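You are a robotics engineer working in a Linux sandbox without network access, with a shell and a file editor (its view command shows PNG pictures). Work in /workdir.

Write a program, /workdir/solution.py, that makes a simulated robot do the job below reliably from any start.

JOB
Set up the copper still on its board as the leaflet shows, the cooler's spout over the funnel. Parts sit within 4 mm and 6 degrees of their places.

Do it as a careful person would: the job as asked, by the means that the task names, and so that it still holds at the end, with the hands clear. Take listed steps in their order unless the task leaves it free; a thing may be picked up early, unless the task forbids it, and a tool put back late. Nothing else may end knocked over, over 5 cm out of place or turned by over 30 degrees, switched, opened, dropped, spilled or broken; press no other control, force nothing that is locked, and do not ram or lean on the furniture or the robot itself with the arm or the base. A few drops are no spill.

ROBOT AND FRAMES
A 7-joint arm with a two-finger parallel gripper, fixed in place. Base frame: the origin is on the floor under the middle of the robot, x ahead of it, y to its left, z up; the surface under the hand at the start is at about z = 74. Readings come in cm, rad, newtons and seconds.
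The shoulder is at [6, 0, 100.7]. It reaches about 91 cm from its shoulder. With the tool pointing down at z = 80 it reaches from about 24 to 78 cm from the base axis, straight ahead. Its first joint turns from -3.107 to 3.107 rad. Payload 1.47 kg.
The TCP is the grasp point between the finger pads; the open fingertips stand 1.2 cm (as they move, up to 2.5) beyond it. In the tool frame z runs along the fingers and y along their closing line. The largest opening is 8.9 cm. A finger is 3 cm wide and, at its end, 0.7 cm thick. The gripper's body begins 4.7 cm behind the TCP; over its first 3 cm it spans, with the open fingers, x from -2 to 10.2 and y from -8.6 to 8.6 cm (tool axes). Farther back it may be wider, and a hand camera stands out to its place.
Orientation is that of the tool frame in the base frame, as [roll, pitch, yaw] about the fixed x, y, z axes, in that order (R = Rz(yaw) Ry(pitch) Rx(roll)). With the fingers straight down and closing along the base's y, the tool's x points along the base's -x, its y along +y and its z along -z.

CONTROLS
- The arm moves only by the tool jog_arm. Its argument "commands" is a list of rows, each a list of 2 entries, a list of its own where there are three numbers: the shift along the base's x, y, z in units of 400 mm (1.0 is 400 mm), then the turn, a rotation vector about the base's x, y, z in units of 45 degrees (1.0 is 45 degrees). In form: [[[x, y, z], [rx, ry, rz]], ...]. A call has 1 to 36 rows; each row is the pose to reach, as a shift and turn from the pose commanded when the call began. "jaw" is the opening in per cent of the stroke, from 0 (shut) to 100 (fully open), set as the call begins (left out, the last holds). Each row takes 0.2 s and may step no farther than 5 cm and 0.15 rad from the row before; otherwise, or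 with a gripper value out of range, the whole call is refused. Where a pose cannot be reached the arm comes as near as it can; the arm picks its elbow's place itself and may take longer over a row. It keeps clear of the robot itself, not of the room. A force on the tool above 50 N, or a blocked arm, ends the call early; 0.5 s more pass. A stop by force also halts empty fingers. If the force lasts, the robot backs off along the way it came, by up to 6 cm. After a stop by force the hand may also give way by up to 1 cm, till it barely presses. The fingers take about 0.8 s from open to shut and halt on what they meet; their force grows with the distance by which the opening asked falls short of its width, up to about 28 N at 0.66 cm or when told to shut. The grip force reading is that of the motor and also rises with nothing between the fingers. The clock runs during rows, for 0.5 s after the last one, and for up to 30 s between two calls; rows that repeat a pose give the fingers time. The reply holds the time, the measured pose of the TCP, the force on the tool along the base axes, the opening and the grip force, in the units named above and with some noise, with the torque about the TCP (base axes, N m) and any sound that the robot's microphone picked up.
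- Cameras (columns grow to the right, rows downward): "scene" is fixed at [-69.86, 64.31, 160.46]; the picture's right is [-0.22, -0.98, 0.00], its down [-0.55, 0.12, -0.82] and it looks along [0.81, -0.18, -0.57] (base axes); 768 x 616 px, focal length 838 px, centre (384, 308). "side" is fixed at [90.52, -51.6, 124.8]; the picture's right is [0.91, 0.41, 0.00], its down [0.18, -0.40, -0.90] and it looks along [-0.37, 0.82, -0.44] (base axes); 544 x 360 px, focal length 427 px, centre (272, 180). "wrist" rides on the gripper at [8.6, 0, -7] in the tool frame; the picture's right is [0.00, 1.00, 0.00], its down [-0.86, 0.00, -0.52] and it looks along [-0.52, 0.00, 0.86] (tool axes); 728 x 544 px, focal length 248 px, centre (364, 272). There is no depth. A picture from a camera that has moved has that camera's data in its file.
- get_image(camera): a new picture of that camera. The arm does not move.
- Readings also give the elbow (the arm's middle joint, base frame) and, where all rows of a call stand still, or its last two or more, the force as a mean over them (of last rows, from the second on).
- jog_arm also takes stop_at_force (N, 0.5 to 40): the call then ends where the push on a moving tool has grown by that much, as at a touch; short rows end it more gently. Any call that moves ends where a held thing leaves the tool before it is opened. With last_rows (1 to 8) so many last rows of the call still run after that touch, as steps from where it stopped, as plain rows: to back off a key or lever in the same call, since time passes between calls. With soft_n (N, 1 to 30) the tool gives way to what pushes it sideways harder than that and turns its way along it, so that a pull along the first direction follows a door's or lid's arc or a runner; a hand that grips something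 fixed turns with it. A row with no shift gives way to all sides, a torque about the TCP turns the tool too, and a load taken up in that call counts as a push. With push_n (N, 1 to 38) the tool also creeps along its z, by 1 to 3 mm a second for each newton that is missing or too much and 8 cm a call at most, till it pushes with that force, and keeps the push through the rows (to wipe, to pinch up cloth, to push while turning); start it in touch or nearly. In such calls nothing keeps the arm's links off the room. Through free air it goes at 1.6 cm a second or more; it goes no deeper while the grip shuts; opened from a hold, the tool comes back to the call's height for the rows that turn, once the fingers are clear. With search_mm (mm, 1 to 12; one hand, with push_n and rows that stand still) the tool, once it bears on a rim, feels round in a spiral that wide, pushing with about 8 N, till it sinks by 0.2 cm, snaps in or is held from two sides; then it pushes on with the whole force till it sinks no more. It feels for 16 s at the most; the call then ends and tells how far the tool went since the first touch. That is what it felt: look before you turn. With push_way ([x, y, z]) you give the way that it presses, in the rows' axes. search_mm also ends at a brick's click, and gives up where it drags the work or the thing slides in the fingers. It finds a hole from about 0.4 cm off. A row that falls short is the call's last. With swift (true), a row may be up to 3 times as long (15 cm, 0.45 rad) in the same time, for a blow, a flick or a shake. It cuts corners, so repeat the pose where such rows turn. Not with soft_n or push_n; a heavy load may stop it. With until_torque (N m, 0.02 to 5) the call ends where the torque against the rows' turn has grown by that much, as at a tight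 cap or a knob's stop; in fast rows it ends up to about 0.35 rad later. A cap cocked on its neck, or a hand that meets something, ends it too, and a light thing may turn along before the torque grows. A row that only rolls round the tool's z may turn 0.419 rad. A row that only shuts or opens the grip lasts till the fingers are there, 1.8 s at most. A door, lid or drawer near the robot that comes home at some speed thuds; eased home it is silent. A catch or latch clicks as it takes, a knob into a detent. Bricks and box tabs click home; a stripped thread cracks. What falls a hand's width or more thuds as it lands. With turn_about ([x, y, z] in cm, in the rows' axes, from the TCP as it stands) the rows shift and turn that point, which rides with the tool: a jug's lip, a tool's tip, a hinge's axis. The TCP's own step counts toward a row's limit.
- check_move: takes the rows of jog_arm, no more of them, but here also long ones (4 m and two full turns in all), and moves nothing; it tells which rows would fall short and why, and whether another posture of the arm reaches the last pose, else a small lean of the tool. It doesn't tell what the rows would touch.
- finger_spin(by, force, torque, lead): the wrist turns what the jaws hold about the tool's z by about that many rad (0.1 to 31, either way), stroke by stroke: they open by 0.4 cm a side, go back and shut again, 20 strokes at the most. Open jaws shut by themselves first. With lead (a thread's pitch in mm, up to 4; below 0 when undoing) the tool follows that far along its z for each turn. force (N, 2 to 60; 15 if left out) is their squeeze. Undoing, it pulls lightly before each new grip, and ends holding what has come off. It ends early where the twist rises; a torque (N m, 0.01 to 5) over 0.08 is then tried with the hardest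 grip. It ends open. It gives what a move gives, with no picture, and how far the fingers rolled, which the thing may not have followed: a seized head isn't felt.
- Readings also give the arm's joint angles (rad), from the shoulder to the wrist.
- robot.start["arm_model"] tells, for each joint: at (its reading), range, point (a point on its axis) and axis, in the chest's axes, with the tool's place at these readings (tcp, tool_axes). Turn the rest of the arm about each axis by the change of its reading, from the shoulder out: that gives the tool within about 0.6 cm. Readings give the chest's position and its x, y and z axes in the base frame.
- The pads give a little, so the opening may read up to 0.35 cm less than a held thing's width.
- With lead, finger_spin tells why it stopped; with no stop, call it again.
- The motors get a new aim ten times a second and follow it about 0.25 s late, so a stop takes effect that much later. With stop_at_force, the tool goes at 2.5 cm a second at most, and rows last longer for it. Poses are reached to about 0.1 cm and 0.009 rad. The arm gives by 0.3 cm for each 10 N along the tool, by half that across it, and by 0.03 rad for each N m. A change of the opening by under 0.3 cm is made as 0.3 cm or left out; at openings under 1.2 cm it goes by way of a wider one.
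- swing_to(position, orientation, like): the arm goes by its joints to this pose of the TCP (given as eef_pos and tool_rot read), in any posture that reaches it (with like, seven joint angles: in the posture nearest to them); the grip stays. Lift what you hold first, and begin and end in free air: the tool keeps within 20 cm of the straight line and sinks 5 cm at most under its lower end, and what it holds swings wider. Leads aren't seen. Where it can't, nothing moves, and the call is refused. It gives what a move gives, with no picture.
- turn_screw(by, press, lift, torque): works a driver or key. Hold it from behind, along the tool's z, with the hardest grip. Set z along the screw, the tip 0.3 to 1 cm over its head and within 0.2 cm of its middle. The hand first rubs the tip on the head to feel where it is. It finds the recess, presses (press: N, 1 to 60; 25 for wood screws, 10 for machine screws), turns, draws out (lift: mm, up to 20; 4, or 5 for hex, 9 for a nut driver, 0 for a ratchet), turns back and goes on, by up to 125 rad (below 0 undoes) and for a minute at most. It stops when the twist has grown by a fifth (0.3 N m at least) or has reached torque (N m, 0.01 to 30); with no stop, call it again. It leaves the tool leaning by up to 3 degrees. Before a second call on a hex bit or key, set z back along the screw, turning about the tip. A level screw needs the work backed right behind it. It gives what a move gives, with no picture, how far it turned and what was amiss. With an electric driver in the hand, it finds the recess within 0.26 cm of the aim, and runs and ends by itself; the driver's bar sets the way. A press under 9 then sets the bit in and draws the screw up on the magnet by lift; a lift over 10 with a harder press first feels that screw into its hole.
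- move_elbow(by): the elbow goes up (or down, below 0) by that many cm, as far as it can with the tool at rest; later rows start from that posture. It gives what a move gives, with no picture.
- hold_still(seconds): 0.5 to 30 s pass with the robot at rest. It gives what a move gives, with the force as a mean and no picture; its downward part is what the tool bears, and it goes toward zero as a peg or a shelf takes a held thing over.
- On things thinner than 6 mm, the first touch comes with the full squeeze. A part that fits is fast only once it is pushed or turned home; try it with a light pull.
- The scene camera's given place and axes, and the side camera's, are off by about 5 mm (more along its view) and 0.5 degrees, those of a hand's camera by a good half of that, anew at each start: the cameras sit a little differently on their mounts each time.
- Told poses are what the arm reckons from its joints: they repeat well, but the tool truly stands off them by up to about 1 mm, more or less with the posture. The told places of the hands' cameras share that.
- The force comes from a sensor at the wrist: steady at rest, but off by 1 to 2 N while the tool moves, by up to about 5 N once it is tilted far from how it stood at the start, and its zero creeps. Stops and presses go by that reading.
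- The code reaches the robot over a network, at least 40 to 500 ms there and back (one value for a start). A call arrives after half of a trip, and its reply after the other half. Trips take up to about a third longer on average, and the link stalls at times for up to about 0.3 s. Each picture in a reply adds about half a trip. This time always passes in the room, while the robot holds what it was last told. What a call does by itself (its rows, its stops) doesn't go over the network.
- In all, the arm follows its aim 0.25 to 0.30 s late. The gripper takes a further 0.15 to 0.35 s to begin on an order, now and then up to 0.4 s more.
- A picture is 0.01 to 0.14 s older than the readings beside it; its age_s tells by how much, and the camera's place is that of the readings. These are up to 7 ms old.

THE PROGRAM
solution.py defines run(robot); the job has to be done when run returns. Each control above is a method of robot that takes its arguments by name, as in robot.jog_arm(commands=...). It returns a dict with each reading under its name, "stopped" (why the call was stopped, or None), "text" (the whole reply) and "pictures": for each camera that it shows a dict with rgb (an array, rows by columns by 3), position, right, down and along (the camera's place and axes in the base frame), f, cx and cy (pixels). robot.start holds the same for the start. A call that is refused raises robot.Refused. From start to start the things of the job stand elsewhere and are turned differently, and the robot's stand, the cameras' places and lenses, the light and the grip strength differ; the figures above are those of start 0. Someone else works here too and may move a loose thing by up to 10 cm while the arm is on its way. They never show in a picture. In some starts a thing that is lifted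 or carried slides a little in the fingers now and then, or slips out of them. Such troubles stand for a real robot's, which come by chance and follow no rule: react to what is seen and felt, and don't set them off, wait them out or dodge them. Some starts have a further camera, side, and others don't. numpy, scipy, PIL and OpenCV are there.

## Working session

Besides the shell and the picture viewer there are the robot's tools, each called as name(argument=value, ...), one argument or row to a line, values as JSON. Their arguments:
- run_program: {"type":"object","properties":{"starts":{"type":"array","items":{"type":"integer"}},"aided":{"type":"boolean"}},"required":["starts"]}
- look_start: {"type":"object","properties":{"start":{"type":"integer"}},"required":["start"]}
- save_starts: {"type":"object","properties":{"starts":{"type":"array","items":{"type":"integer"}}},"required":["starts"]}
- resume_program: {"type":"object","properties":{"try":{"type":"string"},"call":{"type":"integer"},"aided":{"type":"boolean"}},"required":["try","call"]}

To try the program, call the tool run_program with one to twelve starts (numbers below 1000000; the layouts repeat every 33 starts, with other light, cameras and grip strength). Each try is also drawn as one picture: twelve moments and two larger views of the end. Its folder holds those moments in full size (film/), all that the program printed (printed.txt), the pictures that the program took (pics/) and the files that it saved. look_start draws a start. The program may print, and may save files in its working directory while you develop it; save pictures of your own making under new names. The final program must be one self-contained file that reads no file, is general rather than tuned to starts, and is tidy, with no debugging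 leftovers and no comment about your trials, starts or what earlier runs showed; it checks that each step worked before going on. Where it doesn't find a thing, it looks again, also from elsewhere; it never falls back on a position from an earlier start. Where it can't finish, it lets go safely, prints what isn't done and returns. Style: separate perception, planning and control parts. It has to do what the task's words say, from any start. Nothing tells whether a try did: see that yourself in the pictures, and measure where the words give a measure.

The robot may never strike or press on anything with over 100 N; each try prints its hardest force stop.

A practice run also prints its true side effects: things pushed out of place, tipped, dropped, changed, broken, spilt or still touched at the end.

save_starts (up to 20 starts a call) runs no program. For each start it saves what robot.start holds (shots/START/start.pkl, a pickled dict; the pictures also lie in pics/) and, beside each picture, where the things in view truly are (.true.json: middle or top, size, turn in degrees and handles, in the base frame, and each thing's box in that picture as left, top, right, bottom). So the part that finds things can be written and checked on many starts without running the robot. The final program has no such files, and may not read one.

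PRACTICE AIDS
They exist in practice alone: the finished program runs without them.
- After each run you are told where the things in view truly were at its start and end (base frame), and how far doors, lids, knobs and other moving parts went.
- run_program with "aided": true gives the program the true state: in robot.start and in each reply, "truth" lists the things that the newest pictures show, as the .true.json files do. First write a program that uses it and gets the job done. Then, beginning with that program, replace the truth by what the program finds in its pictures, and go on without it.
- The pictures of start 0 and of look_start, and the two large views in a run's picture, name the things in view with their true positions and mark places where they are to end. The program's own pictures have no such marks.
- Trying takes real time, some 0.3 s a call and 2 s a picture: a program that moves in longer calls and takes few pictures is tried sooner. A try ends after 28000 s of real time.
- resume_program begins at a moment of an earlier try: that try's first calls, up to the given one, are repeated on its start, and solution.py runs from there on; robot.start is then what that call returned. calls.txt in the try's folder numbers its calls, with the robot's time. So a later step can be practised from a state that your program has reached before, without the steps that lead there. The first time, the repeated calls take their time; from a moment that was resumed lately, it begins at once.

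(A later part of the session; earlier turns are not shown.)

```bash
cd /workdir; grep -B12 -A22 "jam dish" runs/032_start412/log.txt | sed -n 1,44p | cut -c1-190;  grep -B16 -A60 "jam coil" runs/032_start412/log.txt | grep -v "jam coil" | sed -n 1,60p | cut -c1-190
```

```text
  follow dish sc 1.06 sup 0.83 n 347 moved [ 0.12 -0.03  0.04] 0.0deg err [ 0.35 -0.08  0.03] lean 0.0/0
  call 59 jog_arm {'stop_at_force': 4.0} -> [12.84 66.92 77.24] F [-0.5 -0.2  3. ] open 2.04 0.0 
  call 61 jog_arm {'jaw': 0.0} -> [12.8  66.93 77.26] F [-0.8  1.   1.6] open 1.12 26.5  q [ 1.49  0.88  0.14  1.38 -0.74  0.91  0.21]
 [pic 18 call 64 1366s]
  in_hand dish sc 0.86 sup 0.86 n 354 moved [-0.19  0.05 -0.6 ] 7.2deg err [ 0.17 -0.13  0.14] lean 7.4/8
  settle stand sc 0.75 sup 0.75 n 422 moved [0.14 0.01 0.  ] 0.1deg err [ 0.23 -0.21  0.04] lean 0.0/0 dyaw 0.2
 [pic 19 call 66 1392s]
  in_hand dish sc 0.90 sup 0.90 n 354 moved [-0.14  0.04 -0.61] 7.4deg err [ 0.14 -0.17  0.2 ] lean 0.4/1
  settle stand sc 0.74 sup 0.74 n 497 moved [0.02 0.   0.  ] 0.1deg err [ 0.24 -0.21  0.04] lean 0.0/0 dyaw 0.0
  call 67 jog_arm {'stop_at_force': 3.0} -> [41.61 49.05 86.16] F [0.  1.1 1.5] open 1.03 27.1 stopped in row 11: the force on the tool changed by as much 
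  call 68 jog_arm {'stop_at_force': 3.0} -> [41.57 49.06 86.15] F [-0.3  1.1  1.8] open 1.03 26.8 stopped in row 5: the force on the tool changed by as much a
  touch short 0.39 [-0.06  0.04  0.39]
!! jam dish 0.39 [call 68 pic 20]
 [pic 20 call 70 1464s]
  in_hand dish sc 0.88 sup 0.88 n 353 moved [-0.15  0.05 -0.64] 7.8deg err [ 0.22 -0.16  0.12] lean 0.3/0
  settle stand sc 0.79 sup 0.79 n 514 moved [ 0.03 -0.01  0.  ] 0.1deg err [ 0.27 -0.22  0.04] lean 0.0/0 dyaw -0.1
  call 71 jog_arm {'stop_at_force': 3.0} -> [41.65 49.03 86.15] F [-0.1  1.1  1.4] open 1.03 26.8 stopped in row 12: the force on the tool changed by as much 
  call 72 jog_arm {'stop_at_force': 3.0} -> [41.57 49.03 86.14] F [-0.7  0.7  1.6] open 1.03 26.6 stopped in row 5: the force on the tool changed by as much a
  touch short 0.39 [-0.08  0.03  0.39]
!! jam dish 0.39 [call 72 pic 21]
  call 74 jog_arm {'stop_at_force': 3.0} -> [41.86 49.14 86.38] F [-0.3  1.1 -0.3] open 1.03 26.8 stopped in row 5: the force on the tool changed by as much a
  call 75 jog_arm {'stop_at_force': 3.0} -> [41.85 49.14 86.33] F [-0.2  0.9  1.3] open 1.03 26.9 stopped in row 4: the force on the tool changed by as much a
  touch short 0.58 [0.01 0.03 0.58]
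!! jam dish 0.58 [call 75 pic 21]
  call 77 jog_arm {'stop_at_force': 3.0} -> [41.66 49.24 86.17] F [-0.3  0.6  1.3] open 1.03 26.5 stopped in row 8: the force on the tool changed by as much a
  call 78 jog_arm {'stop_at_force': 3.0} -> [41.64 49.23 86.17] F [-0.6  0.7  1.5] open 1.03 26.9 stopped in row 6: the force on the tool changed by as much a
  touch short 0.42 [-0.01  0.01  0.42]
!! jam dish 0.42 [call 78 pic 21]
  call 80 jog_arm {'stop_at_force': 3.0} -> [41.51 49.13 86.  ] F [-0.3  0.7 -0.1] open 1.03 27.4 stopped in row 9: the force on the tool changed by as much a
  touch short 0.25 [0.05 0.02 0.25]
  call 81 jog_arm {'jaw': 23.1} -> [41.52 49.14 86.07] F [-0.2  1.   1.2] open 1.99 0.0  q [ 1.14  0.48 -0.05  1.82 -0.8   0.81  0.23]
 [pic 21 call 83 1624s]
  at_seat dish sc 1.13 sup 0.91 n 333 moved [ 0.15 -0.1   0.05] 0.0deg err [ 0.29 -0.29  0.05] lean 0.0/0
  PLACED dish misfit 0.14 [0.07 0.21 0.05] TRUE [-0.08  0.09 -0.  ] 0
== pot call 83 1626s tilt 0 [ 1.25 50.72 83.31  0.06 -0.   -0.  ] [ 0.85 63.75 93.11  0.05 -0.    0.  ] q3 0.0
  call 84 jog_arm {'jaw': 93.5} -> [21.84 48.2  90.32] F [-0.2  0.7  0.3] open 8.32 0.0  q [ 1.06  0.2   0.2   1.99 -0.05  0.96 -0.02]
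 [pic 22 call 85 1651s]
  follow pot sc 1.00 sup 0.90 n 255 moved [-0.08 -0.09  0.01] 0.0deg err [ 0.09 -0.12  0.01] lean 0.0/0
  call 86 jog_arm {'stop_at_force': 4.0} -> [21.8  48.03 83.32] F [-0.5  0.4  0.6] open 8.32 0.1 
  call 87 jog_arm {'jaw': 0.0} -> [21.79 48.04 83.36] F [-0.6  0.6  0.6] open 6.17 26.5  q [ 1.06  0.3   0.2   2.08 -0.08  0.77  0.  ]
  call 90 jog_arm {'jaw': 83.0} -> [30.42 50.3  98.3 ] F [-0.6  0.7  0.6] open 7.4 0.1  q [ 1.02  0.29  0.11  1.62 -0.03  1.22 -0.04] heard: thud
  call 91 jog_arm {'jaw': 0.0} -> [30.4  50.28 98.3 ] F [-0.4  0.6  0.4] open 0.0 21.8  q [ 1.02  0.29  0.11  1.63 -0.03  1.22 -0.04]
!! DROP pot early from [27.65 50.22 89.02] [call 91 pic 23]
!! Setback: test drop pot. [call 91 pic 23]
  call 212 swing_to {} -> [47.57 24.3  94.96] F [-1.   0.  -0.4] open 0.0 21.7  q [ 0.54  0.07 -0.16  2.03  0.41  1.1  -1.85]
 [pic 58 call 214 2928s]
  at_seat coil sc 0.36 sup 0.23 n 207 moved [ 0.25 -0.59 -0.  ] 0.0deg err [13.72  8.58 13.91] lean 0.0/94
  _sight coil sc 0.69 sup 0.55 n 371  err [ 0.07 -0.22 -0.18] lean 94.7/94 at [50.78 26.53 77.5 ] 7s
== coil call 214 2940s tilt 60 [ 0.51 40.46 78.1   0.11 -0.   -0.61] [ 0.52 62.37 96.86 -1.71  0.    1.05] q3 0.3
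  call 215 jog_arm {'jaw': 52.9} -> [37.93 17.41 83.92] F [-0.8  0.4  0.6] open 4.72 0.1  q [ 0.68 -0.21 -0.36  3.05 -0.35 -0.31  0.05]
 [pic 59 call 216 2955s]
  follow coil sc 0.90 sup 0.76 n 193 moved [-0.05  0.33 -0.02] 1.6deg err [ 0.11 -0.02 -0.16] lean 94.3/94
  call 217 jog_arm {'stop_at_force': 4.0} -> [41.48 19.95 78.14] F [-0.9  0.3  0.4] open 4.72 0.0 
  call 218 jog_arm {'jaw': 0.0} -> [41.49 19.95 78.17] F [-1.   0.3  0.6] open 2.28 27.3  q [ 0.74  0.25 -0.41  2.85 -0.48 -0.58  0.21]
 [pic 60 call 222 2988s]
  in_hand coil sc 0.66 sup 0.66 n 193 moved [-0.15  0.24  0.02] 1.0deg err [-0.11  0.21  0.34] lean 1.3/3
  settle bucket sc 0.30 sup 0.30 n 126 moved [-0.03 -0.    0.  ] 0.0deg err [-0.1  -0.19  0.06] lean 0.0/0 dyaw 0.2
  call 223 jog_arm {'stop_at_force': 3.0} -> [60.17 31.08 97.21] F [-1.3 -0.3  0.3] open 2.28 26.4 stopped in row 28: the force on the tool changed by as much 
  call 224 jog_arm {'stop_at_force': 3.0} -> [60.15 31.07 97.21] F [-1.7  0.2  0.5] open 2.28 26.8 stopped in row 6: the force on the tool changed by as much a
  touch short 0.42 [0.08 0.   0.42]
 [pic 61 call 226 3018s]
  in_hand coil sc 0.69 sup 0.69 n 193 moved [-0.15  0.25  0.01] 1.1deg err [-0.18  0.14  0.45] lean 0.1/1
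  settle bucket sc 0.29 sup 0.29 n 133 moved [-0.03 -0.02 -0.  ] 0.0deg err [-0.1  -0.02  0.06] lean 0.0/0 dyaw 0.2
  call 227 jog_arm {'stop_at_force': 3.0} -> [60.07 31.1  97.22] F [-1.4 -0.4  0.2] open 2.28 27.2 stopped in row 28: the force on the tool changed by as much 
  call 228 jog_arm {'stop_at_force': 3.0} -> [60.11 31.06 97.22] F [-1.9 -0.5  0.9] open 2.28 26.6 stopped in row 5: the force on the tool changed by as much a
  touch short 0.42 [ 0.04 -0.01  0.42]
  call 230 jog_arm {'stop_at_force': 3.0} -> [60.21 31.18 97.22] F [-1.7 -0.5  0.2] open 2.28 27.0 stopped in row 6: the force on the tool changed by as much a
  call 231 jog_arm {'stop_at_force': 3.0} -> [60.24 31.21 97.2 ] F [-1.7 -0.2  1. ] open 2.28 26.5 stopped in row 5: the force on the tool changed by as much a
  touch short 0.40 [-0.02  0.03  0.4 ]
  call 233 jog_arm {'stop_at_force': 3.0} -> [60.15 31.38 97.18] F [-1.5 -0.8  0.6] open 2.28 27.0 stopped in row 6: the force on the tool changed by as much a
  call 234 jog_arm {'stop_at_force': 3.0} -> [60.13 31.38 97.17] F [-2.1 -1.   0.3] open 2.28 27.0 stopped in row 5: the force on the tool changed by as much a
  touch short 0.37 [0.06 0.09 0.37]
  call 236 jog_arm {'stop_at_force': 3.0} -> [59.99 31.21 97.18] F [-1.3 -0.4  0.6] open 2.28 26.9 stopped in row 7: the force on the tool changed by as much a
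  call 237 jog_arm {'stop_at_force': 3.0} -> [59.96 31.17 97.17] F [-0.9 -0.1  0.9] open 2.28 27.2 stopped in row 5: the force on the tool changed by as much a
  touch short 0.37 [ 0.08 -0.01  0.37]
  call 239 jog_arm {'stop_at_force': 3.0} -> [59.94 31.05 97.18] F [-0.5  0.7  0.5] open 2.28 27.3 stopped in row 6: the force on the tool changed by as much a
  call 240 jog_arm {'stop_at_force': 3.0} -> [59.94 31.01 97.18] F [-1.2  0.5  1.5] open 2.28 26.4 stopped in row 5: the force on the tool changed by as much a
  touch short 0.38 [0.06 0.05 0.38]
  call 242 jog_arm {'stop_at_force': 3.0} -> [60.05 30.85 97.24] F [-1.5  0.   0.8] open 2.28 26.8 stopped in row 6: the force on the tool changed by as much a
  call 243 jog_arm {'stop_at_force': 3.0} -> [60.05 30.83 97.24] F [-1.4  0.1  1.3] open 2.28 27.2 stopped in row 5: the force on the tool changed by as much a
  touch short 0.44 [-0.02 -0.02  0.44]
  call 245 jog_arm {'stop_at_force': 3.0} -> [60.27 30.97 97.27] F [-2.  -1.   0.8] open 2.28 27.3 stopped in row 6: the force on the tool changed by as much a
  call 246 jog_arm {'stop_at_force': 3.0} -> [60.25 31.01 97.26] F [-1.5 -0.4  0.5] open 2.28 26.7 stopped in row 5: the force on the tool changed by as much a
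  touch short 0.46 [-0.01  0.05  0.46]
 [pic 62 call 248 3491s]
  in_hand coil sc 0.78 sup 0.78 n 192 moved [-0.2   0.51 -0.02] 3.3deg err [-0.18  0.17  0.37] lean 2.1/2
  settle bucket sc 0.32 sup 0.32 n 139 moved [0.   0.03 0.  ] 0.0deg err [-0.07  0.14  0.06] lean 0.0/0 dyaw 2.2
  call 249 jog_arm {'stop_at_force': 3.0} -> [60.07 31.24 97.19] F [-1.5 -0.4  0.7] open 2.28 26.8 stopped in row 29: the force on the tool changed by as much 
  touch short 0.30 [ 0.06 -0.01  0.3 ]
  call 250 jog_arm {'jaw': 52.9} -> [60.07 31.25 97.19] F [-1.3 -0.6  0.6] open 4.72 0.0  q [ 0.59  0.72 -0.6   1.34  1.29  1.7   1.02]
 [pic 63 call 252 3516s]
  at_seat coil sc 0.89 sup 0.71 n 118 moved [ 0.05 -0.16  0.23] 0.3deg err [-0.05 -0.01  0.24] lean 0.3/0
  call 253 swing_to {} -> [ 62.33  25.68 101.04] F [-1.4 -0.7  0.2] open 4.72 0.1  q [ 0.31  0.7  -0.36  1.2   1.13  1.75  1.1 ]
  call 254 swing_to {} -> [ 62.32  25.76 100.97] F [-1.3 -0.4  0.2] open 4.72 0.0  q [ 0.16  0.68 -0.11  1.21  0.99  1.66  1.13]
 [pic 64 call 256 3528s]
  at_seat coil sc 0.72 sup 0.70 n 210 moved [ 0.01 -0.17  0.24] 0.8deg err [-0.02 -0.08  0.25] lean 0.8/0
  PLACED coil misfit 0.76 [ 0.2  -0.19  0.24] TRUE [ 0.3  -0.12 -0.  ] 0
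== pipe call 256 3529s tilt 15 [-0.03 70.88 84.94  0.76 -0.26 -0.01] [  0.71  62.24 106.25   1.45  -0.26  -0.01] q3 -0.0
  call 257 jog_arm {'jaw': 40.5} -> [75.63 -1.04 91.72] F [-1.1  1.3  0. ] open 3.64 0.0  q [ 0.16  0.72 -0.19  1.22 -0.07  1.04 -0.66]
 [pic 65 call 258 3536s]
  follow pipe sc 0.94 sup 0.80 n 225 moved [ 0.03 -0.03  0.  ] 0.1deg err [ 0.05 -0.18 -0.05] lean 0.0/0 dyaw -0.3
  call 259 jog_arm {'stop_at_force': 4.0} -> [76.85 -2.33 84.93] F [-1.   1.3  0.1] open 3.64 0.1 
  call 260 jog_arm {'jaw': 0.0} -> [76.85 -2.32 84.95] F [-1.3  1.4  0.1] open 1.2 27.1  q [ 0.13  0.84 -0.18  1.22 -0.07  0.92 -0.67]
 [pic 66 call 263 3557s]
```

```bash
cd /workdir && ls && cat build.sh && wc -l src/* && ls dev && free -m && diff -r src dev/src_bak10 | head -300
```

```text
build.sh
dev
pics
runs
shots
solution.py
src
start0
#!/bin/bash
# usage: build.sh [extra dev files...]
cd /workdir; cat src/[a-z]_*.py "$@" > solution.py; python3 -m py_compile solution.py && rm -rf __pycache__
   362 src/a_head.py
   300 src/b_shapes.py
   163 src/c_hand.py
   402 src/d_see.py
   406 src/e_find.py
   512 src/f_plan.py
   540 src/g_control.py
  2685 total
__pycache__
cal0.npy
cal0.py
cal8.npy
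cal8.py
cen0.pkl
cfg.py
clean.py
crops.py
cstat.py
data.py
droptest.py
ed.py
ex.py
extra.py
g.py
hooks.py
lastt.py
ov.py
prof.py
raw.py
rectv.py
resume.py
show.py
showh.py
smap.py
solution_cand2.py
solution_safe1.py
src_bak1
src_bak10
src_bak2
src_bak3
src_bak4
src_bak5
src_bak6
src_bak7
src_bak8
src_bak9
t1.py
t10.py
t11.py
t12.py
t13.py
t14.py
t15.py
t16.py
t17.py
t18.py
t19.py
t2.py
t20.py
t21.py
t22.py
t23.py
t24.py
t25.py
t26.py
t27.py
t27r.py
t28.py
t29.py
t3.py
t30.py
t31.py
t32.py
t4.py
t5.py
t6.py
t7.py
t8.py
t9.py
tih.py
tih2.py
tih3.py
tih4.py
tinhand.py
tplan.py
tr.py
truthhooks.py
tsearch.py
tview.py
x_dish.py
x_survey.py
               total        used        free      shared  buff/cache   available
Mem:            3984         370        3117          13         728        3614
Swap:              0           0           0
diff -r src/b_shapes.py dev/src_bak10/b_shapes.py
98,102d97
< # All that tells a seated wick from the bare burner, and a seated coil from the empty bucket.
< WICK_TIP = Shape(Lathe([(0, 2.6, None), (0.42, 2.6, 'cotton'), (0.44, 3.42, 'cotton'), (0, 3.5, None)]))
< COIL_SOCKET = Shape(SHAPES['coil'].solids[-1])
< NARROW_TOPS = ('basket', 'helmet', 'coil')  # these topple when upside down
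< 
245c240
<     found, barred = [], [0, np.pi] if name in NARROW_TOPS else [0]
---
>     found = []
249c244
<             if all(abs(wrap(leans[index] - other)) > 0.2 for other in [*barred, *leans[found]]):
---
>             if all(abs(wrap(leans[index] - other)) > 0.2 for other in [0, *leans[found]]):
283,286d277
< 
< 
< def is_over_seat(part, frame, things, within):
<     return np.linalg.norm(frame[:2, 3] - apply(things['board'], STEP_OF[part].place)[:2]) < within
diff -r src/d_see.py dev/src_bak10/d_see.py
94,102d93
<     def within(self, outline):
<         """The picture without the pixels that look past a convex outline on the bench."""
<         rest, points = copy(self), np.insert(along_outline(outline, 2.0), 2, BENCH, axis=1)
<         points = points[apply(inverse(self.frame), points)[:, 2] > 2]
<         rest.usable = 0 * self.usable
<         if len(points) > 2:
<             rest.usable = self.usable & cv2.fillConvexPoly(rest.usable, np.int32(outline_of(self.project(points))), 1)
<         return rest
< 
diff -r src/e_find.py dev/src_bak10/e_find.py
12c12
<     """The colours in several pictures, laid over a square of the bench, in which things are sought.
---
>     """The colours in several pictures, laid over a square of the bench, in which things are sought."""
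14,17c14
<     With a `field`, the colours of the wall and the floor beyond that outline do not count.
<     """
< 
<     def __init__(self, pictures, middle, reach, cell, field=None):
---
>     def __init__(self, pictures, middle, reach, cell=0.5):
22c19
<         self.unexplained = pictures if field is None else [picture.within(field) for picture in pictures]
---
>         self.unexplained = pictures
132,133c129
<     `brought` names the parts that were last held over their seats, `placed` those that have been felt
<     into them, and `dim` those that show poorly there.
---
>     `placed` names the parts that have been felt into their seats, `dim` those that show poorly there.
140c136
<         self.brought, self.placed, self.dim = set(), set(), set()
---
>         self.placed, self.dim = set(), set()
181,182c177
<         axes = np.eye(3) if has_yaw(name) else frame[:3, :3]
<         tilts = [turned(frame, rot_of(axes @ tilt), pivot) for tilt in grid(steps(0.36, 0.12), steps(0.36, 0.12), [0])]
---
>         tilts = [turned(frame, rot_of([x, y, 0]), pivot) for x, y in grid(steps(0.36, 0.12), steps(0.36, 0.12))]
198,208d192
<     def in_seat(self, name, pictures):
<         """The sighting of a part in its seat, if it can have got there and is not just the seat's own looks."""
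<         if name not in self.brought or not has_seat(STEP_OF[name], self.things):
<             return Sighting()
<         sighting = self.at_seat(name, seat_of(STEP_OF[name], self.things), pictures)
<         view = (sighting.frame, best_views(pictures, SHAPES[name], sighting.frame),
<                 blockers_of(self.things, name, sighting.frame))
<         empty = name not in self.placed and (name == 'wick' and colour_match(WICK_TIP, *view) < -0.15
<                                              or name == 'coil' and verify(COIL_SOCKET, *view).support < 0.35)
<         return Sighting() if empty else sighting
< 
272,273c256
<                 likeliest = (frames[0], max(fits, key=lambda fit: fit.score).frame)
<                 fits += [self.propped(name, frame, overview.pictures) for frame in likeliest]
---
>                 fits.append(self.propped(name, max(fits, key=lambda fit: fit.score).frame, overview.pictures))
300,302c283,284
<         """Seeks these things in their seats and round a place, and notes those that it finds."""
<         cell = 0.5 if min(SHAPES[name].size for name in names) < 5 else 1.0
<         overview = Overview(pictures, middle, reach, cell, self.field if ways == 4 else None)
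---
>         """Seeks these things round a place, with all four ways also in their seats, and notes those that it finds."""
>         overview = Overview(pictures, middle, reach, 0.5 if min(SHAPES[name].size for name in names) < 5 else 1.0)
306c288,290
<             best = self.in_seat(name, pictures)
---
>             best = Sighting()
>             if ways == 4 and name in STEP_OF and has_seat(STEP_OF[name], self.things):
>                 best = self.at_seat(name, seat_of(STEP_OF[name], self.things), pictures)
diff -r src/f_plan.py dev/src_bak10/f_plan.py
251c251,253
<     return STEP_OF[step.part].rise if is_over_seat(step.part, things[step.part], things, 4) else LIFT
---
>     home = STEP_OF[step.part]
>     seated = np.linalg.norm(things[step.part][:2, 3] - apply(things['board'], home.place)[:2]) < 4
>     return home.rise if seated else LIFT
diff -r src/g_control.py dev/src_bak10/g_control.py
320d319
<         self.watch.brought.discard(step.part)
343d341
<             self.watch.brought.add(step.part)
428,431c426,427
<             part, self.transfer = self.transfer.step.part, None
<             if 'board' in watch.things and is_over_seat(part, arm.tool @ inverse(self.grasp), watch.things, 7):
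<                 watch.brought.add(part)
<             watch.forget(part)
---
>             watch.forget(self.transfer.step.part)
>             self.transfer = None
```

```bash
cd /workdir && cp dev/solution_cand2.py solution.py && cat src/d_see.py
```

```text
# ======================================================================================
# Perception
# ======================================================================================

ORIENTATIONS = 8


class Mount:
    """How a camera truly sits, as a correction in its own axes to where it is said to be."""

    def __init__(self, nominal=None):
        self.nominal = nominal
        self.error = np.zeros(6)

    def matrix(self):
        return pose(self.error[:3], rot_of(self.error[3:]))


def camera_pose(raw):
    return pose(raw['position'], Rotation.from_matrix(np.c_[raw['right'], raw['down'], raw['along']]).as_matrix())


class Picture:
    """One camera picture. `tool` and `opening` are given for the camera on the hand."""

    def __init__(self, raw, mount, tool=None, opening=None):
        self.rgb = np.asarray(raw['rgb'], np.uint8)
        self.told = camera_pose(raw) if tool is None else tool @ mount.nominal
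        self.focal = float(raw['f'])
        self.centre = np.array([raw['cx'], raw['cy']]) - 0.5
        self.mount, self.tool, self.opening = mount, tool, opening
        self.smooth = cv2.GaussianBlur(self.rgb.astype(np.float32), (0, 0), 0.7)
        self.board = np.zeros(self.rgb.shape[:2], np.uint8)
        self.mask_hand()
        self._gradients(self.smooth)

    @property
    def frame(self):
        return self.told @ self.mount.matrix()

    @property
    def eye(self):
        return self.frame[:3, 3]

    def project(self, points):
        local = apply(inverse(self.frame), points)
        return self.centre + self.focal * local[..., :2] / np.maximum(local[..., 2:], 0.5)

    def flow(self, points):
        """Pixels moved per cm that each point moves, as (point, picture axis, room axis)."""
        frame = self.frame
        local = apply(inverse(frame), points)
        depth = np.maximum(local[:, 2], 0.5)[:, None, None]
        return self.focal / depth * (frame[:3, :2].T - local[:, :2, None] / depth * frame[:3, 2])

    def pixels(self, uv):
        """Flat indices of the pixels at uv; what lies outside gets a pixel of the unusable border."""
        rows, cols = self.usable.shape
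        return (np.clip(uv[..., 1] + 0.5, 0, rows - 1).astype(np.int32) * cols
                + np.clip(uv[..., 0] + 0.5, 0, cols - 1).astype(np.int32))

    def shows(self, points):
        return self.usable.ravel()[self.pixels(self.project(points))] > 0

    def mask_hand(self):
        """Marks the pixels that show the room, as the mount is now known."""
        self.usable, self._cache = np.zeros(self.rgb.shape[:2], np.uint8), {}
        self.usable[3:-3, 3:-3] = 1
        if self.tool is not None:
            hand = np.zeros_like(self.usable)
            body = prism(2.7, [(-5.3, -4.6), (5.3, -4.6), (5.3, -7.5), (-5.3, -7.5)])
            for corners in finger_solids(self.opening) + [body]:
                uv = np.round(self.project(apply(self.tool, corners))).astype(np.int32)
                cv2.fillConvexPoly(hand, cv2.convexHull(uv), 1)
            self.usable[cv2.dilate(hand, np.ones((9, 9), np.uint8)) > 0] = 0

    def leaving_out(self, things):
        """The picture without the pixels that show these things; of the board, only its rings and edges go."""
        rest = copy(self)
        rest.usable = self.usable.copy()
        for name, frame in things.items():
            points = apply(frame, SHAPES[name].skin(0.6)[0])
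            if name == 'board':
                rest.board = cv2.fillConvexPoly(0 * self.usable, np.int32(outline_of(self.project(points))), 1)
                points = apply(frame, SHAPES[name].outline(apply(inverse(frame), self.eye), 0.3)[0])
            points = points[self.shows(points)]
            radii = (2.0 if name == 'leaflet' else 0.5) * self.focal / apply(inverse(self.frame), points)[:, 2]
            for (u, v), radius in zip(self.project(points), radii):
                cv2.circle(rest.usable, (round(u), round(v)), round(float(np.clip(radius, 1, 30))), 0, -1)
        return rest

    def within(self, outline):
        """The picture without the pixels that look past a convex outline on the bench."""
        rest, points = copy(self), np.insert(along_outline(outline, 2.0), 2, BENCH, axis=1)
        points = points[apply(inverse(self.frame), points)[:, 2] > 2]
        rest.usable = 0 * self.usable
        if len(points) > 2:
            rest.usable = self.usable & cv2.fillConvexPoly(rest.usable, np.int32(outline_of(self.project(points))), 1)
        return rest

    def for_brass(self):
        """The picture with edges that follow the rim of a yellow patch more than the glints on it."""
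        if 'brass' not in self._cache:
            other, logs = copy(self), np.log(self.smooth + 12)
            other._cache = {'colours': self._likenesses(), 'brass': other}
            other._gradients(100 * np.dstack([logs.mean(2), 1.8 * np.tanh(logs @ np.float32([1, 1, -2]))]))
            self._cache['brass'] = other
        return self._cache['brass']

    def _gradients(self, channels):
        gx, gy = (cv2.Sobel(channels, -1, *d, ksize=3) / 8 for d in ((1, 0), (0, 1)))
        self.tensor = np.dstack([(gx * gx).sum(2), (gx * gy).sum(2), (gy * gy).sum(2)])
        energy = np.sqrt(self.tensor[::3, ::3, 0] + self.tensor[::3, ::3, 2])
        self.grain = max(float(np.percentile(energy[self.usable[::3, ::3] > 0], 30)), 0.7)

    def edge_strength(self, tensor, normal):
        """From 0 to 1: how clearly the gradients show an edge with this normal."""
        nx, ny = normal[..., 0], normal[..., 1]
        across = tensor[..., 0] * nx * nx + 2 * tensor[..., 1] * nx * ny + tensor[..., 2] * ny * ny
        along = tensor[..., 0] + tensor[..., 2] - across
        clear = np.sqrt(np.maximum(across, 0)) - 1.5 * np.sqrt(np.maximum(along, 0)) - 0.3 * self.grain
        clear = np.maximum(clear, 0)
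        return clear / (clear + 2.5 * self.grain)

    def _likenesses(self):
        if 'colours' not in self._cache:
            logs = np.log(self.smooth.reshape(-1, 3) + 6)
            features = logs @ np.float32([[1, 0, 1 / 3], [-1, -1, 1 / 3], [0, 1, 1 / 3]])
            sample = features[::7][self.usable.ravel()[::7] > 0]
            grey = sample[np.abs(sample[:, :2]).max(1) < 0.22]
            features -= np.median(grey if len(grey) else sample, axis=0)
            near = {}
            for shade, (mean, width) in COLOURS.items():
                name = shade.split()[-1]
                fit = np.exp(-0.5 * (((features - np.float32(mean)) / np.float32(width)) ** 2).sum(1))
                near[name] = np.maximum(near.get(name, 0), fit)
            rival = {name: 0.03 + 0.8 * near['bench'] * (name != 'bench') for name in near}
            self._cache['colours'] = {name: (254 * value / (value + rival[name]) - 127).astype(np.int8)
                                      for name, value in near.items()}
        return self._cache['colours']

    def likeness(self, colour):
        """For each pixel, from -127 to 127: how much it looks like this colour and unlike the bench.

        The colour 'ground' is that of the board where the board is known to be, and else that of the bench.
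        """
        if colour == 'ground':
            return np.where(self.board.ravel(), self.likeness('wood'), self.likeness('bench'))
        return self._likenesses()[colour]

    def edge_maps(self, slack):
        """Edge strength for each orientation, widened by `slack` pixels."""
        if ('edges', slack) not in self._cache:
            maps = []
            for a in np.arange(ORIENTATIONS) * np.pi / ORIENTATIONS:
                strength = self.edge_strength(self.tensor, np.array([np.cos(a), np.sin(a)], np.float32))
                strength = (255 * strength * self.usable).astype(np.uint8)
                if slack:
                    disc = cv2.getStructuringElement(cv2.MORPH_ELLIPSE, (2 * slack + 1,) * 2)
                    strength = cv2.blur(cv2.dilate(strength, disc), (3, 3))
                maps.append(strength.ravel())
            self._cache['edges', slack] = np.array(maps)
        return self._cache['edges', slack]


def in_sight(picture, points, blockers):
    keep = picture.shows(points)
    for other, frame in blockers:
        back = inverse(frame)
        keep[keep] = ~other.hides(apply(back, points[keep]), apply(back, picture.eye))
    return keep


def colour_scores(shape, frame, pictures, options, blockers=()):
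    """For each of the poses near `frame`, from -1 to 1: how well the pictures show the thing's colours there."""
    values = [np.zeros((len(options), 5))]
    for picture in pictures:
        points, colours = shape.faces(apply(inverse(frame), picture.eye), shape.grain)
        keep = in_sight(picture, apply(frame, points), blockers)
        pixels = picture.pixels(picture.project(apply_each(options, points)))
        values += [picture.likeness(colour)[pixels[:, keep & (colours == colour)]] for colour in set(colours)]
    return np.hstack(values).mean(1) / 127


def colour_match(shape, frame, pictures, blockers=()):
    return float(colour_scores(shape, frame, pictures, frame[None], blockers)[0])


def paleness(shape, frame, pictures, blockers):
    """From -1 to 1: how much less red a thing looks than the board under it; glass has little other colour."""
    values = [np.zeros(5)]
    for picture in pictures:
        points = apply(frame, shape.faces(apply(inverse(frame), picture.eye), shape.grain)[0])
        pixels = picture.pixels(picture.project(points[in_sight(picture, points, blockers)]))
        redness = np.log(picture.smooth.reshape(-1, 3) + 6) @ np.float32([1, 0, -1])
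        wood = redness[picture.board.ravel() & picture.usable.ravel() > 0]
        if len(wood):
            values.append(np.clip((np.median(wood) - redness[pixels]) / 0.2 - 1, -1, 1))
    return float(np.concatenate(values).mean())


def bareness(shape, frame, pictures):
    """From -1 to 1: how much the pixels close round a thing look like bare bench."""
    values = [np.full(10, 64)]
    for picture in pictures:
        hull = along_outline(outline_of(picture.project(apply(frame, shape.skin(shape.grain)[0]))), 3.0)
        pixels = picture.pixels(hull + 5 * unit(hull - hull.mean(0)))
        values.append(picture.likeness('bench')[pixels[picture.usable.ravel()[pixels] > 0]])
    return float(np.concatenate(values).mean() / 127)


def edge_points(picture, shape, frame, blockers, pixels_apart):
    """A thing's edge points that the picture shows and their tangents, in the thing's own frame."""
    distance = np.linalg.norm(apply(frame, shape.middle) - picture.eye)
    spacing = max(pixels_apart * distance / picture.focal, shape.size / 40)
    points, tangents = shape.outline(apply(inverse(frame), picture.eye), spacing)
    keep = in_sight(picture, apply(frame, points), blockers)
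    return points[keep], tangents[keep]


def visible_edges(picture, shape, frame, blockers=(), pixels_apart=3.0):
    """A thing's edge points that the picture shows, with their normals in the picture."""
    points, tangents = edge_points(picture, shape, frame, blockers, pixels_apart)
    points = apply(frame, points)
    along = unit(np.einsum('nij,nj->ni', picture.flow(points), tangents @ frame[:3, :3].T))
    return points, along[:, ::-1] * [1, -1]


def match_edges(picture, points, normals, reach):
    """For each point, the offset in pixels to the likeliest edge along its normal, and its strength."""
    if not len(points):
        return np.zeros(0), np.zeros(0)
    run = np.arange(-reach - 0.5, reach + 0.6, 0.5)
    uv = (picture.project(points)[:, None] + run[None, :, None] * normals[:, None]).astype(np.float32)
    tensor = cv2.remap(picture.tensor, uv[..., 0], uv[..., 1], cv2.INTER_CUBIC)
    nx, ny = normals[:, :1], normals[:, 1:]
    slope = np.sqrt(np.maximum(tensor[..., 0] * nx * nx + 2 * tensor[..., 1] * nx * ny + tensor[..., 2] * ny * ny, 0))
    strength = picture.edge_strength(tensor, normals[:, None])[:, 1:-1]
    peak = (slope[:, 1:-1] >= slope[:, 2:]) & (slope[:, 1:-1] > slope[:, :-2])
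    best = np.argmax(strength * peak * np.exp(-(run[1:-1] / reach) ** 2), axis=1)
    rows = np.arange(len(points))
    before, at, after = (slope[rows, best + k] for k in range(3))
    fraction = np.clip((after - before) / np.maximum(2 * (2 * at - before - after), 1e-6), -0.5, 0.5)
    return run[best + 1] + 0.5 * fraction, (strength * peak)[rows, best]


@dataclass
class Sighting:
    """A fitted pose. `support` is the share of the visible edges that were found where they belong."""
    frame: np.ndarray = None
    support: float = 0.0
    count: int = 0
    colour: float = 0.0

    @property
    def score(self):
        return self.support + 0.3 * self.colour


def edge_terms(picture, shape, frame, blockers, reach, pixels_apart=3.0):
    """Matched edge points, their pull (pixels per cm), their offsets and their weights."""
    points, normals = visible_edges(picture, shape, frame, blockers, pixels_apart)
    offsets, strength = match_edges(picture, points, normals, reach)
    pull = np.einsum('ni,nij->nj', normals, picture.flow(points))
    return points, pull, offsets, strength


def robust_step(jacobian, offsets, strength, reach, stiffness, moved, rounds):
    """The change that best explains the offsets, with little heed to stray ones."""
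    step = np.zeros(len(stiffness))
    for _ in range(rounds):
        weighted = jacobian.T * (strength ** 2 / (1 + ((offsets - jacobian @ step) / (0.3 * reach)) ** 2))
        step = np.linalg.solve(weighted @ jacobian + np.diag(stiffness), weighted @ offsets - stiffness * moved)
    return step


def refine(shape, frame, pictures, freedom, blockers=(), axes=np.eye(3), pivot=None, reaches=(4, 3, 2, 1.5)):
    """Fits a pose to the edges in the pictures.

    `freedom` tells how far it may shift along the axes and turn about them; `pivot` is a point of the shape.
    """
    freedom = np.maximum(np.asarray(freedom, float), 1e-5)
    pivot = apply(frame, shape.middle if pivot is None else pivot)
    moved = np.zeros(6)
    for reach in reaches:
        terms = [edge_terms(picture, shape, frame, blockers, reach) for picture in pictures]
        points, pull, offsets, strength = (np.concatenate(t) for t in zip(*terms))
        jacobian = np.c_[pull @ axes, np.cross(points - pivot, pull) @ axes]
        step = robust_step(jacobian, offsets, strength, reach, freedom ** -2.0, moved, 6)
        moved += step
        frame = shifted(turned(frame, rot_of(axes @ step[3:]), pivot), axes @ step[:3])
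        pivot = pivot + axes @ step[:3]
    found = (strength > 0.3) & (np.abs(offsets - jacobian @ step) < 1.0)
    return Sighting(frame, float(found.sum() / max(len(found), 20)), len(found))


def verify(shape, frame, pictures, blockers):
    """The sighting of a thing at exactly this pose."""
    return refine(shape, frame, pictures, np.zeros(6), blockers, reaches=(1.5,))


def edge_scores(shape, frame, pictures, options, blockers=(), slack=0):
    """For each of the poses near `frame`, the mean edge strength under the thing's outline."""
    total, count = np.zeros(len(options)), 10
    for picture in pictures:
        points, tangents = edge_points(picture, shape, frame, blockers, 3.0 + slack)
        uv = picture.project(apply_each(options, points))
        along = picture.project(apply_each(options, points + 0.1 * tangents)) - uv
        bins = np.round(np.arctan2(-along[..., 0], along[..., 1]) * ORIENTATIONS / np.pi).astype(int) % ORIENTATIONS
        total += picture.edge_maps(slack)[bins, picture.pixels(uv)].sum(1) / 255
        count += len(points)
    return total / count


def best_apart(places, scores, count, apart):
    """The indices of the best scores whose places lie apart from each other."""
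    scores, chosen = np.array(scores, float), []
    while len(chosen) < count and np.isfinite(scores).any():
        chosen.append(int(np.argmax(scores)))
        scores[np.linalg.norm(places - places[chosen[-1]], axis=1) < apart] = -np.inf
    return chosen


def track(shape, frame, pictures, options, freedom, blockers=(), **more):
    """The best fit of a thing that may have moved from `frame` to any of the poses `options`."""
    scores = edge_scores(shape, frame, pictures, options, blockers, slack=2)
    fits = [refine(shape, frame, pictures, freedom, blockers, **more)]
    marks = shape.marks(options)
    for index in best_apart(marks, scores, 2, 0.4):
        if all(np.linalg.norm(marks[index] - shape.marks(fit.frame)) > 0.2 for fit in fits):
            fits.append(refine(shape, options[index], pictures, freedom, blockers, **more))
    return max(fits, key=lambda fit: fit.support + 0.03 * (fit is fits[0]))


def swivel(shape, frame, pictures, reach, blockers=()):
    """The turn of a nearly round thing about its own axis at which its legs or spout fit the pictures best."""
    body, limbs = shape.body_and_limbs
    turns = poses(np.zeros((17, 3)), [rot_z(a) for a in np.linspace(-0.14, 0.14, 17)])
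    best, blockers = (0, frame), [*blockers, (body, frame)]
    for angle in steps(reach, 0.28):
        base = frame @ pose(rotation=rot_z(angle))
        scores = sum(edge_scores(limbs, base, pictures, base @ turns, blockers, slack) for slack in (0, 2))
        scores += 0.5 * colour_match(limbs, base @ turns[np.argmax(scores)], pictures, [(body, frame)])
        best = max(best, (scores.max(), base @ turns[np.argmax(scores)]), key=lambda option: option[0])
    return best[1]


def best_views(pictures, shape, frame, count=4):
    """The pictures that show the most of a thing, made ready for the glints on brass and tubes that lie flat."""
    points, _, colours = shape.skin(2 * shape.grain)
    points = apply(frame, points)

    def merit(picture):
        return picture.shows(points).mean() / np.linalg.norm(picture.eye - frame[:3, 3])

    best = sorted(pictures, key=merit, reverse=True)[:count]
    glinting = is_tipped(frame) and ((colours == 'brass').mean() > 0.7 or shape is SHAPES['pipe'])
    return [picture.for_brass() for picture in best] if glinting else best


def calibrate(things, pictures, mount, reaches=(7, 6, 5, 4, 3, 2, 1.5)):
    """Fits the camera's mount and the places of the standing things together; returns the places."""
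    names = [name for name in things if lean_of(things[name]) < 0.05]
    views = {name: best_views(pictures, SHAPES[name], things[name], 8 if name == 'board' else 5) for name in names}
    things = dict(things)
    stiffness = np.r_[[0.5 ** -2] * 3, [0.008 ** -2] * 3, np.ones(3 * len(names))]
    for reach in reaches:
        rows, offsets, strength = [], [], []
        for index, name in enumerate(names):
            frame, blockers = things[name], blockers_of(things, name)
            for picture in views[name]:
                points, pull, offset, clear = edge_terms(picture, SHAPES[name], frame, blockers, reach, 4.0)
                axes, row = picture.frame[:3, :3], np.zeros((len(points), len(stiffness)))
                row[:, :6] = np.c_[-pull @ axes, -np.cross(points - picture.eye, pull) @ axes]
                twist = np.cross(points - frame[:3, 3], pull)[:, 2] * has_yaw(name)
                row[:, 6 + 3 * index:9 + 3 * index] = np.c_[pull[:, :2], twist]
                rows.append(row)
                offsets.append(offset)
                strength.append(clear * (0.3 if name == 'leaflet' else 1))
        moved = np.r_[mount.error, np.zeros(3 * len(names))]
        step = robust_step(np.vstack(rows), np.hstack(offsets), np.hstack(strength), reach, stiffness, moved, 8)
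        mount.error = mount.error + step[:6]
        for name, (x, y, yaw) in zip(names, step[6:].reshape(-1, 3)):
            things[name] = shifted(turned(things[name], rot_z(yaw), things[name][:3, 3]), [x, y, 0])
    return things


def without(things, *names):
    return {name: frame for name, frame in things.items() if name not in names}


def are_near(name, place, other, other_place):
    return np.linalg.norm((place - other_place)[:2]) < SHAPES[name].size + SHAPES[other].size + 12


def blockers_of(things, name, frame=None):
    """The things that may hide a part of this one: the near ones, and those that stand high."""
    place = (things[name] if frame is None else frame)[:3, 3]
    return [(SHAPES[other], at) for other, at in without(things, name, 'leaflet').items()
            if at[2, 3] > BENCH + 5 or are_near(name, place, other, at[:3, 3])]
```

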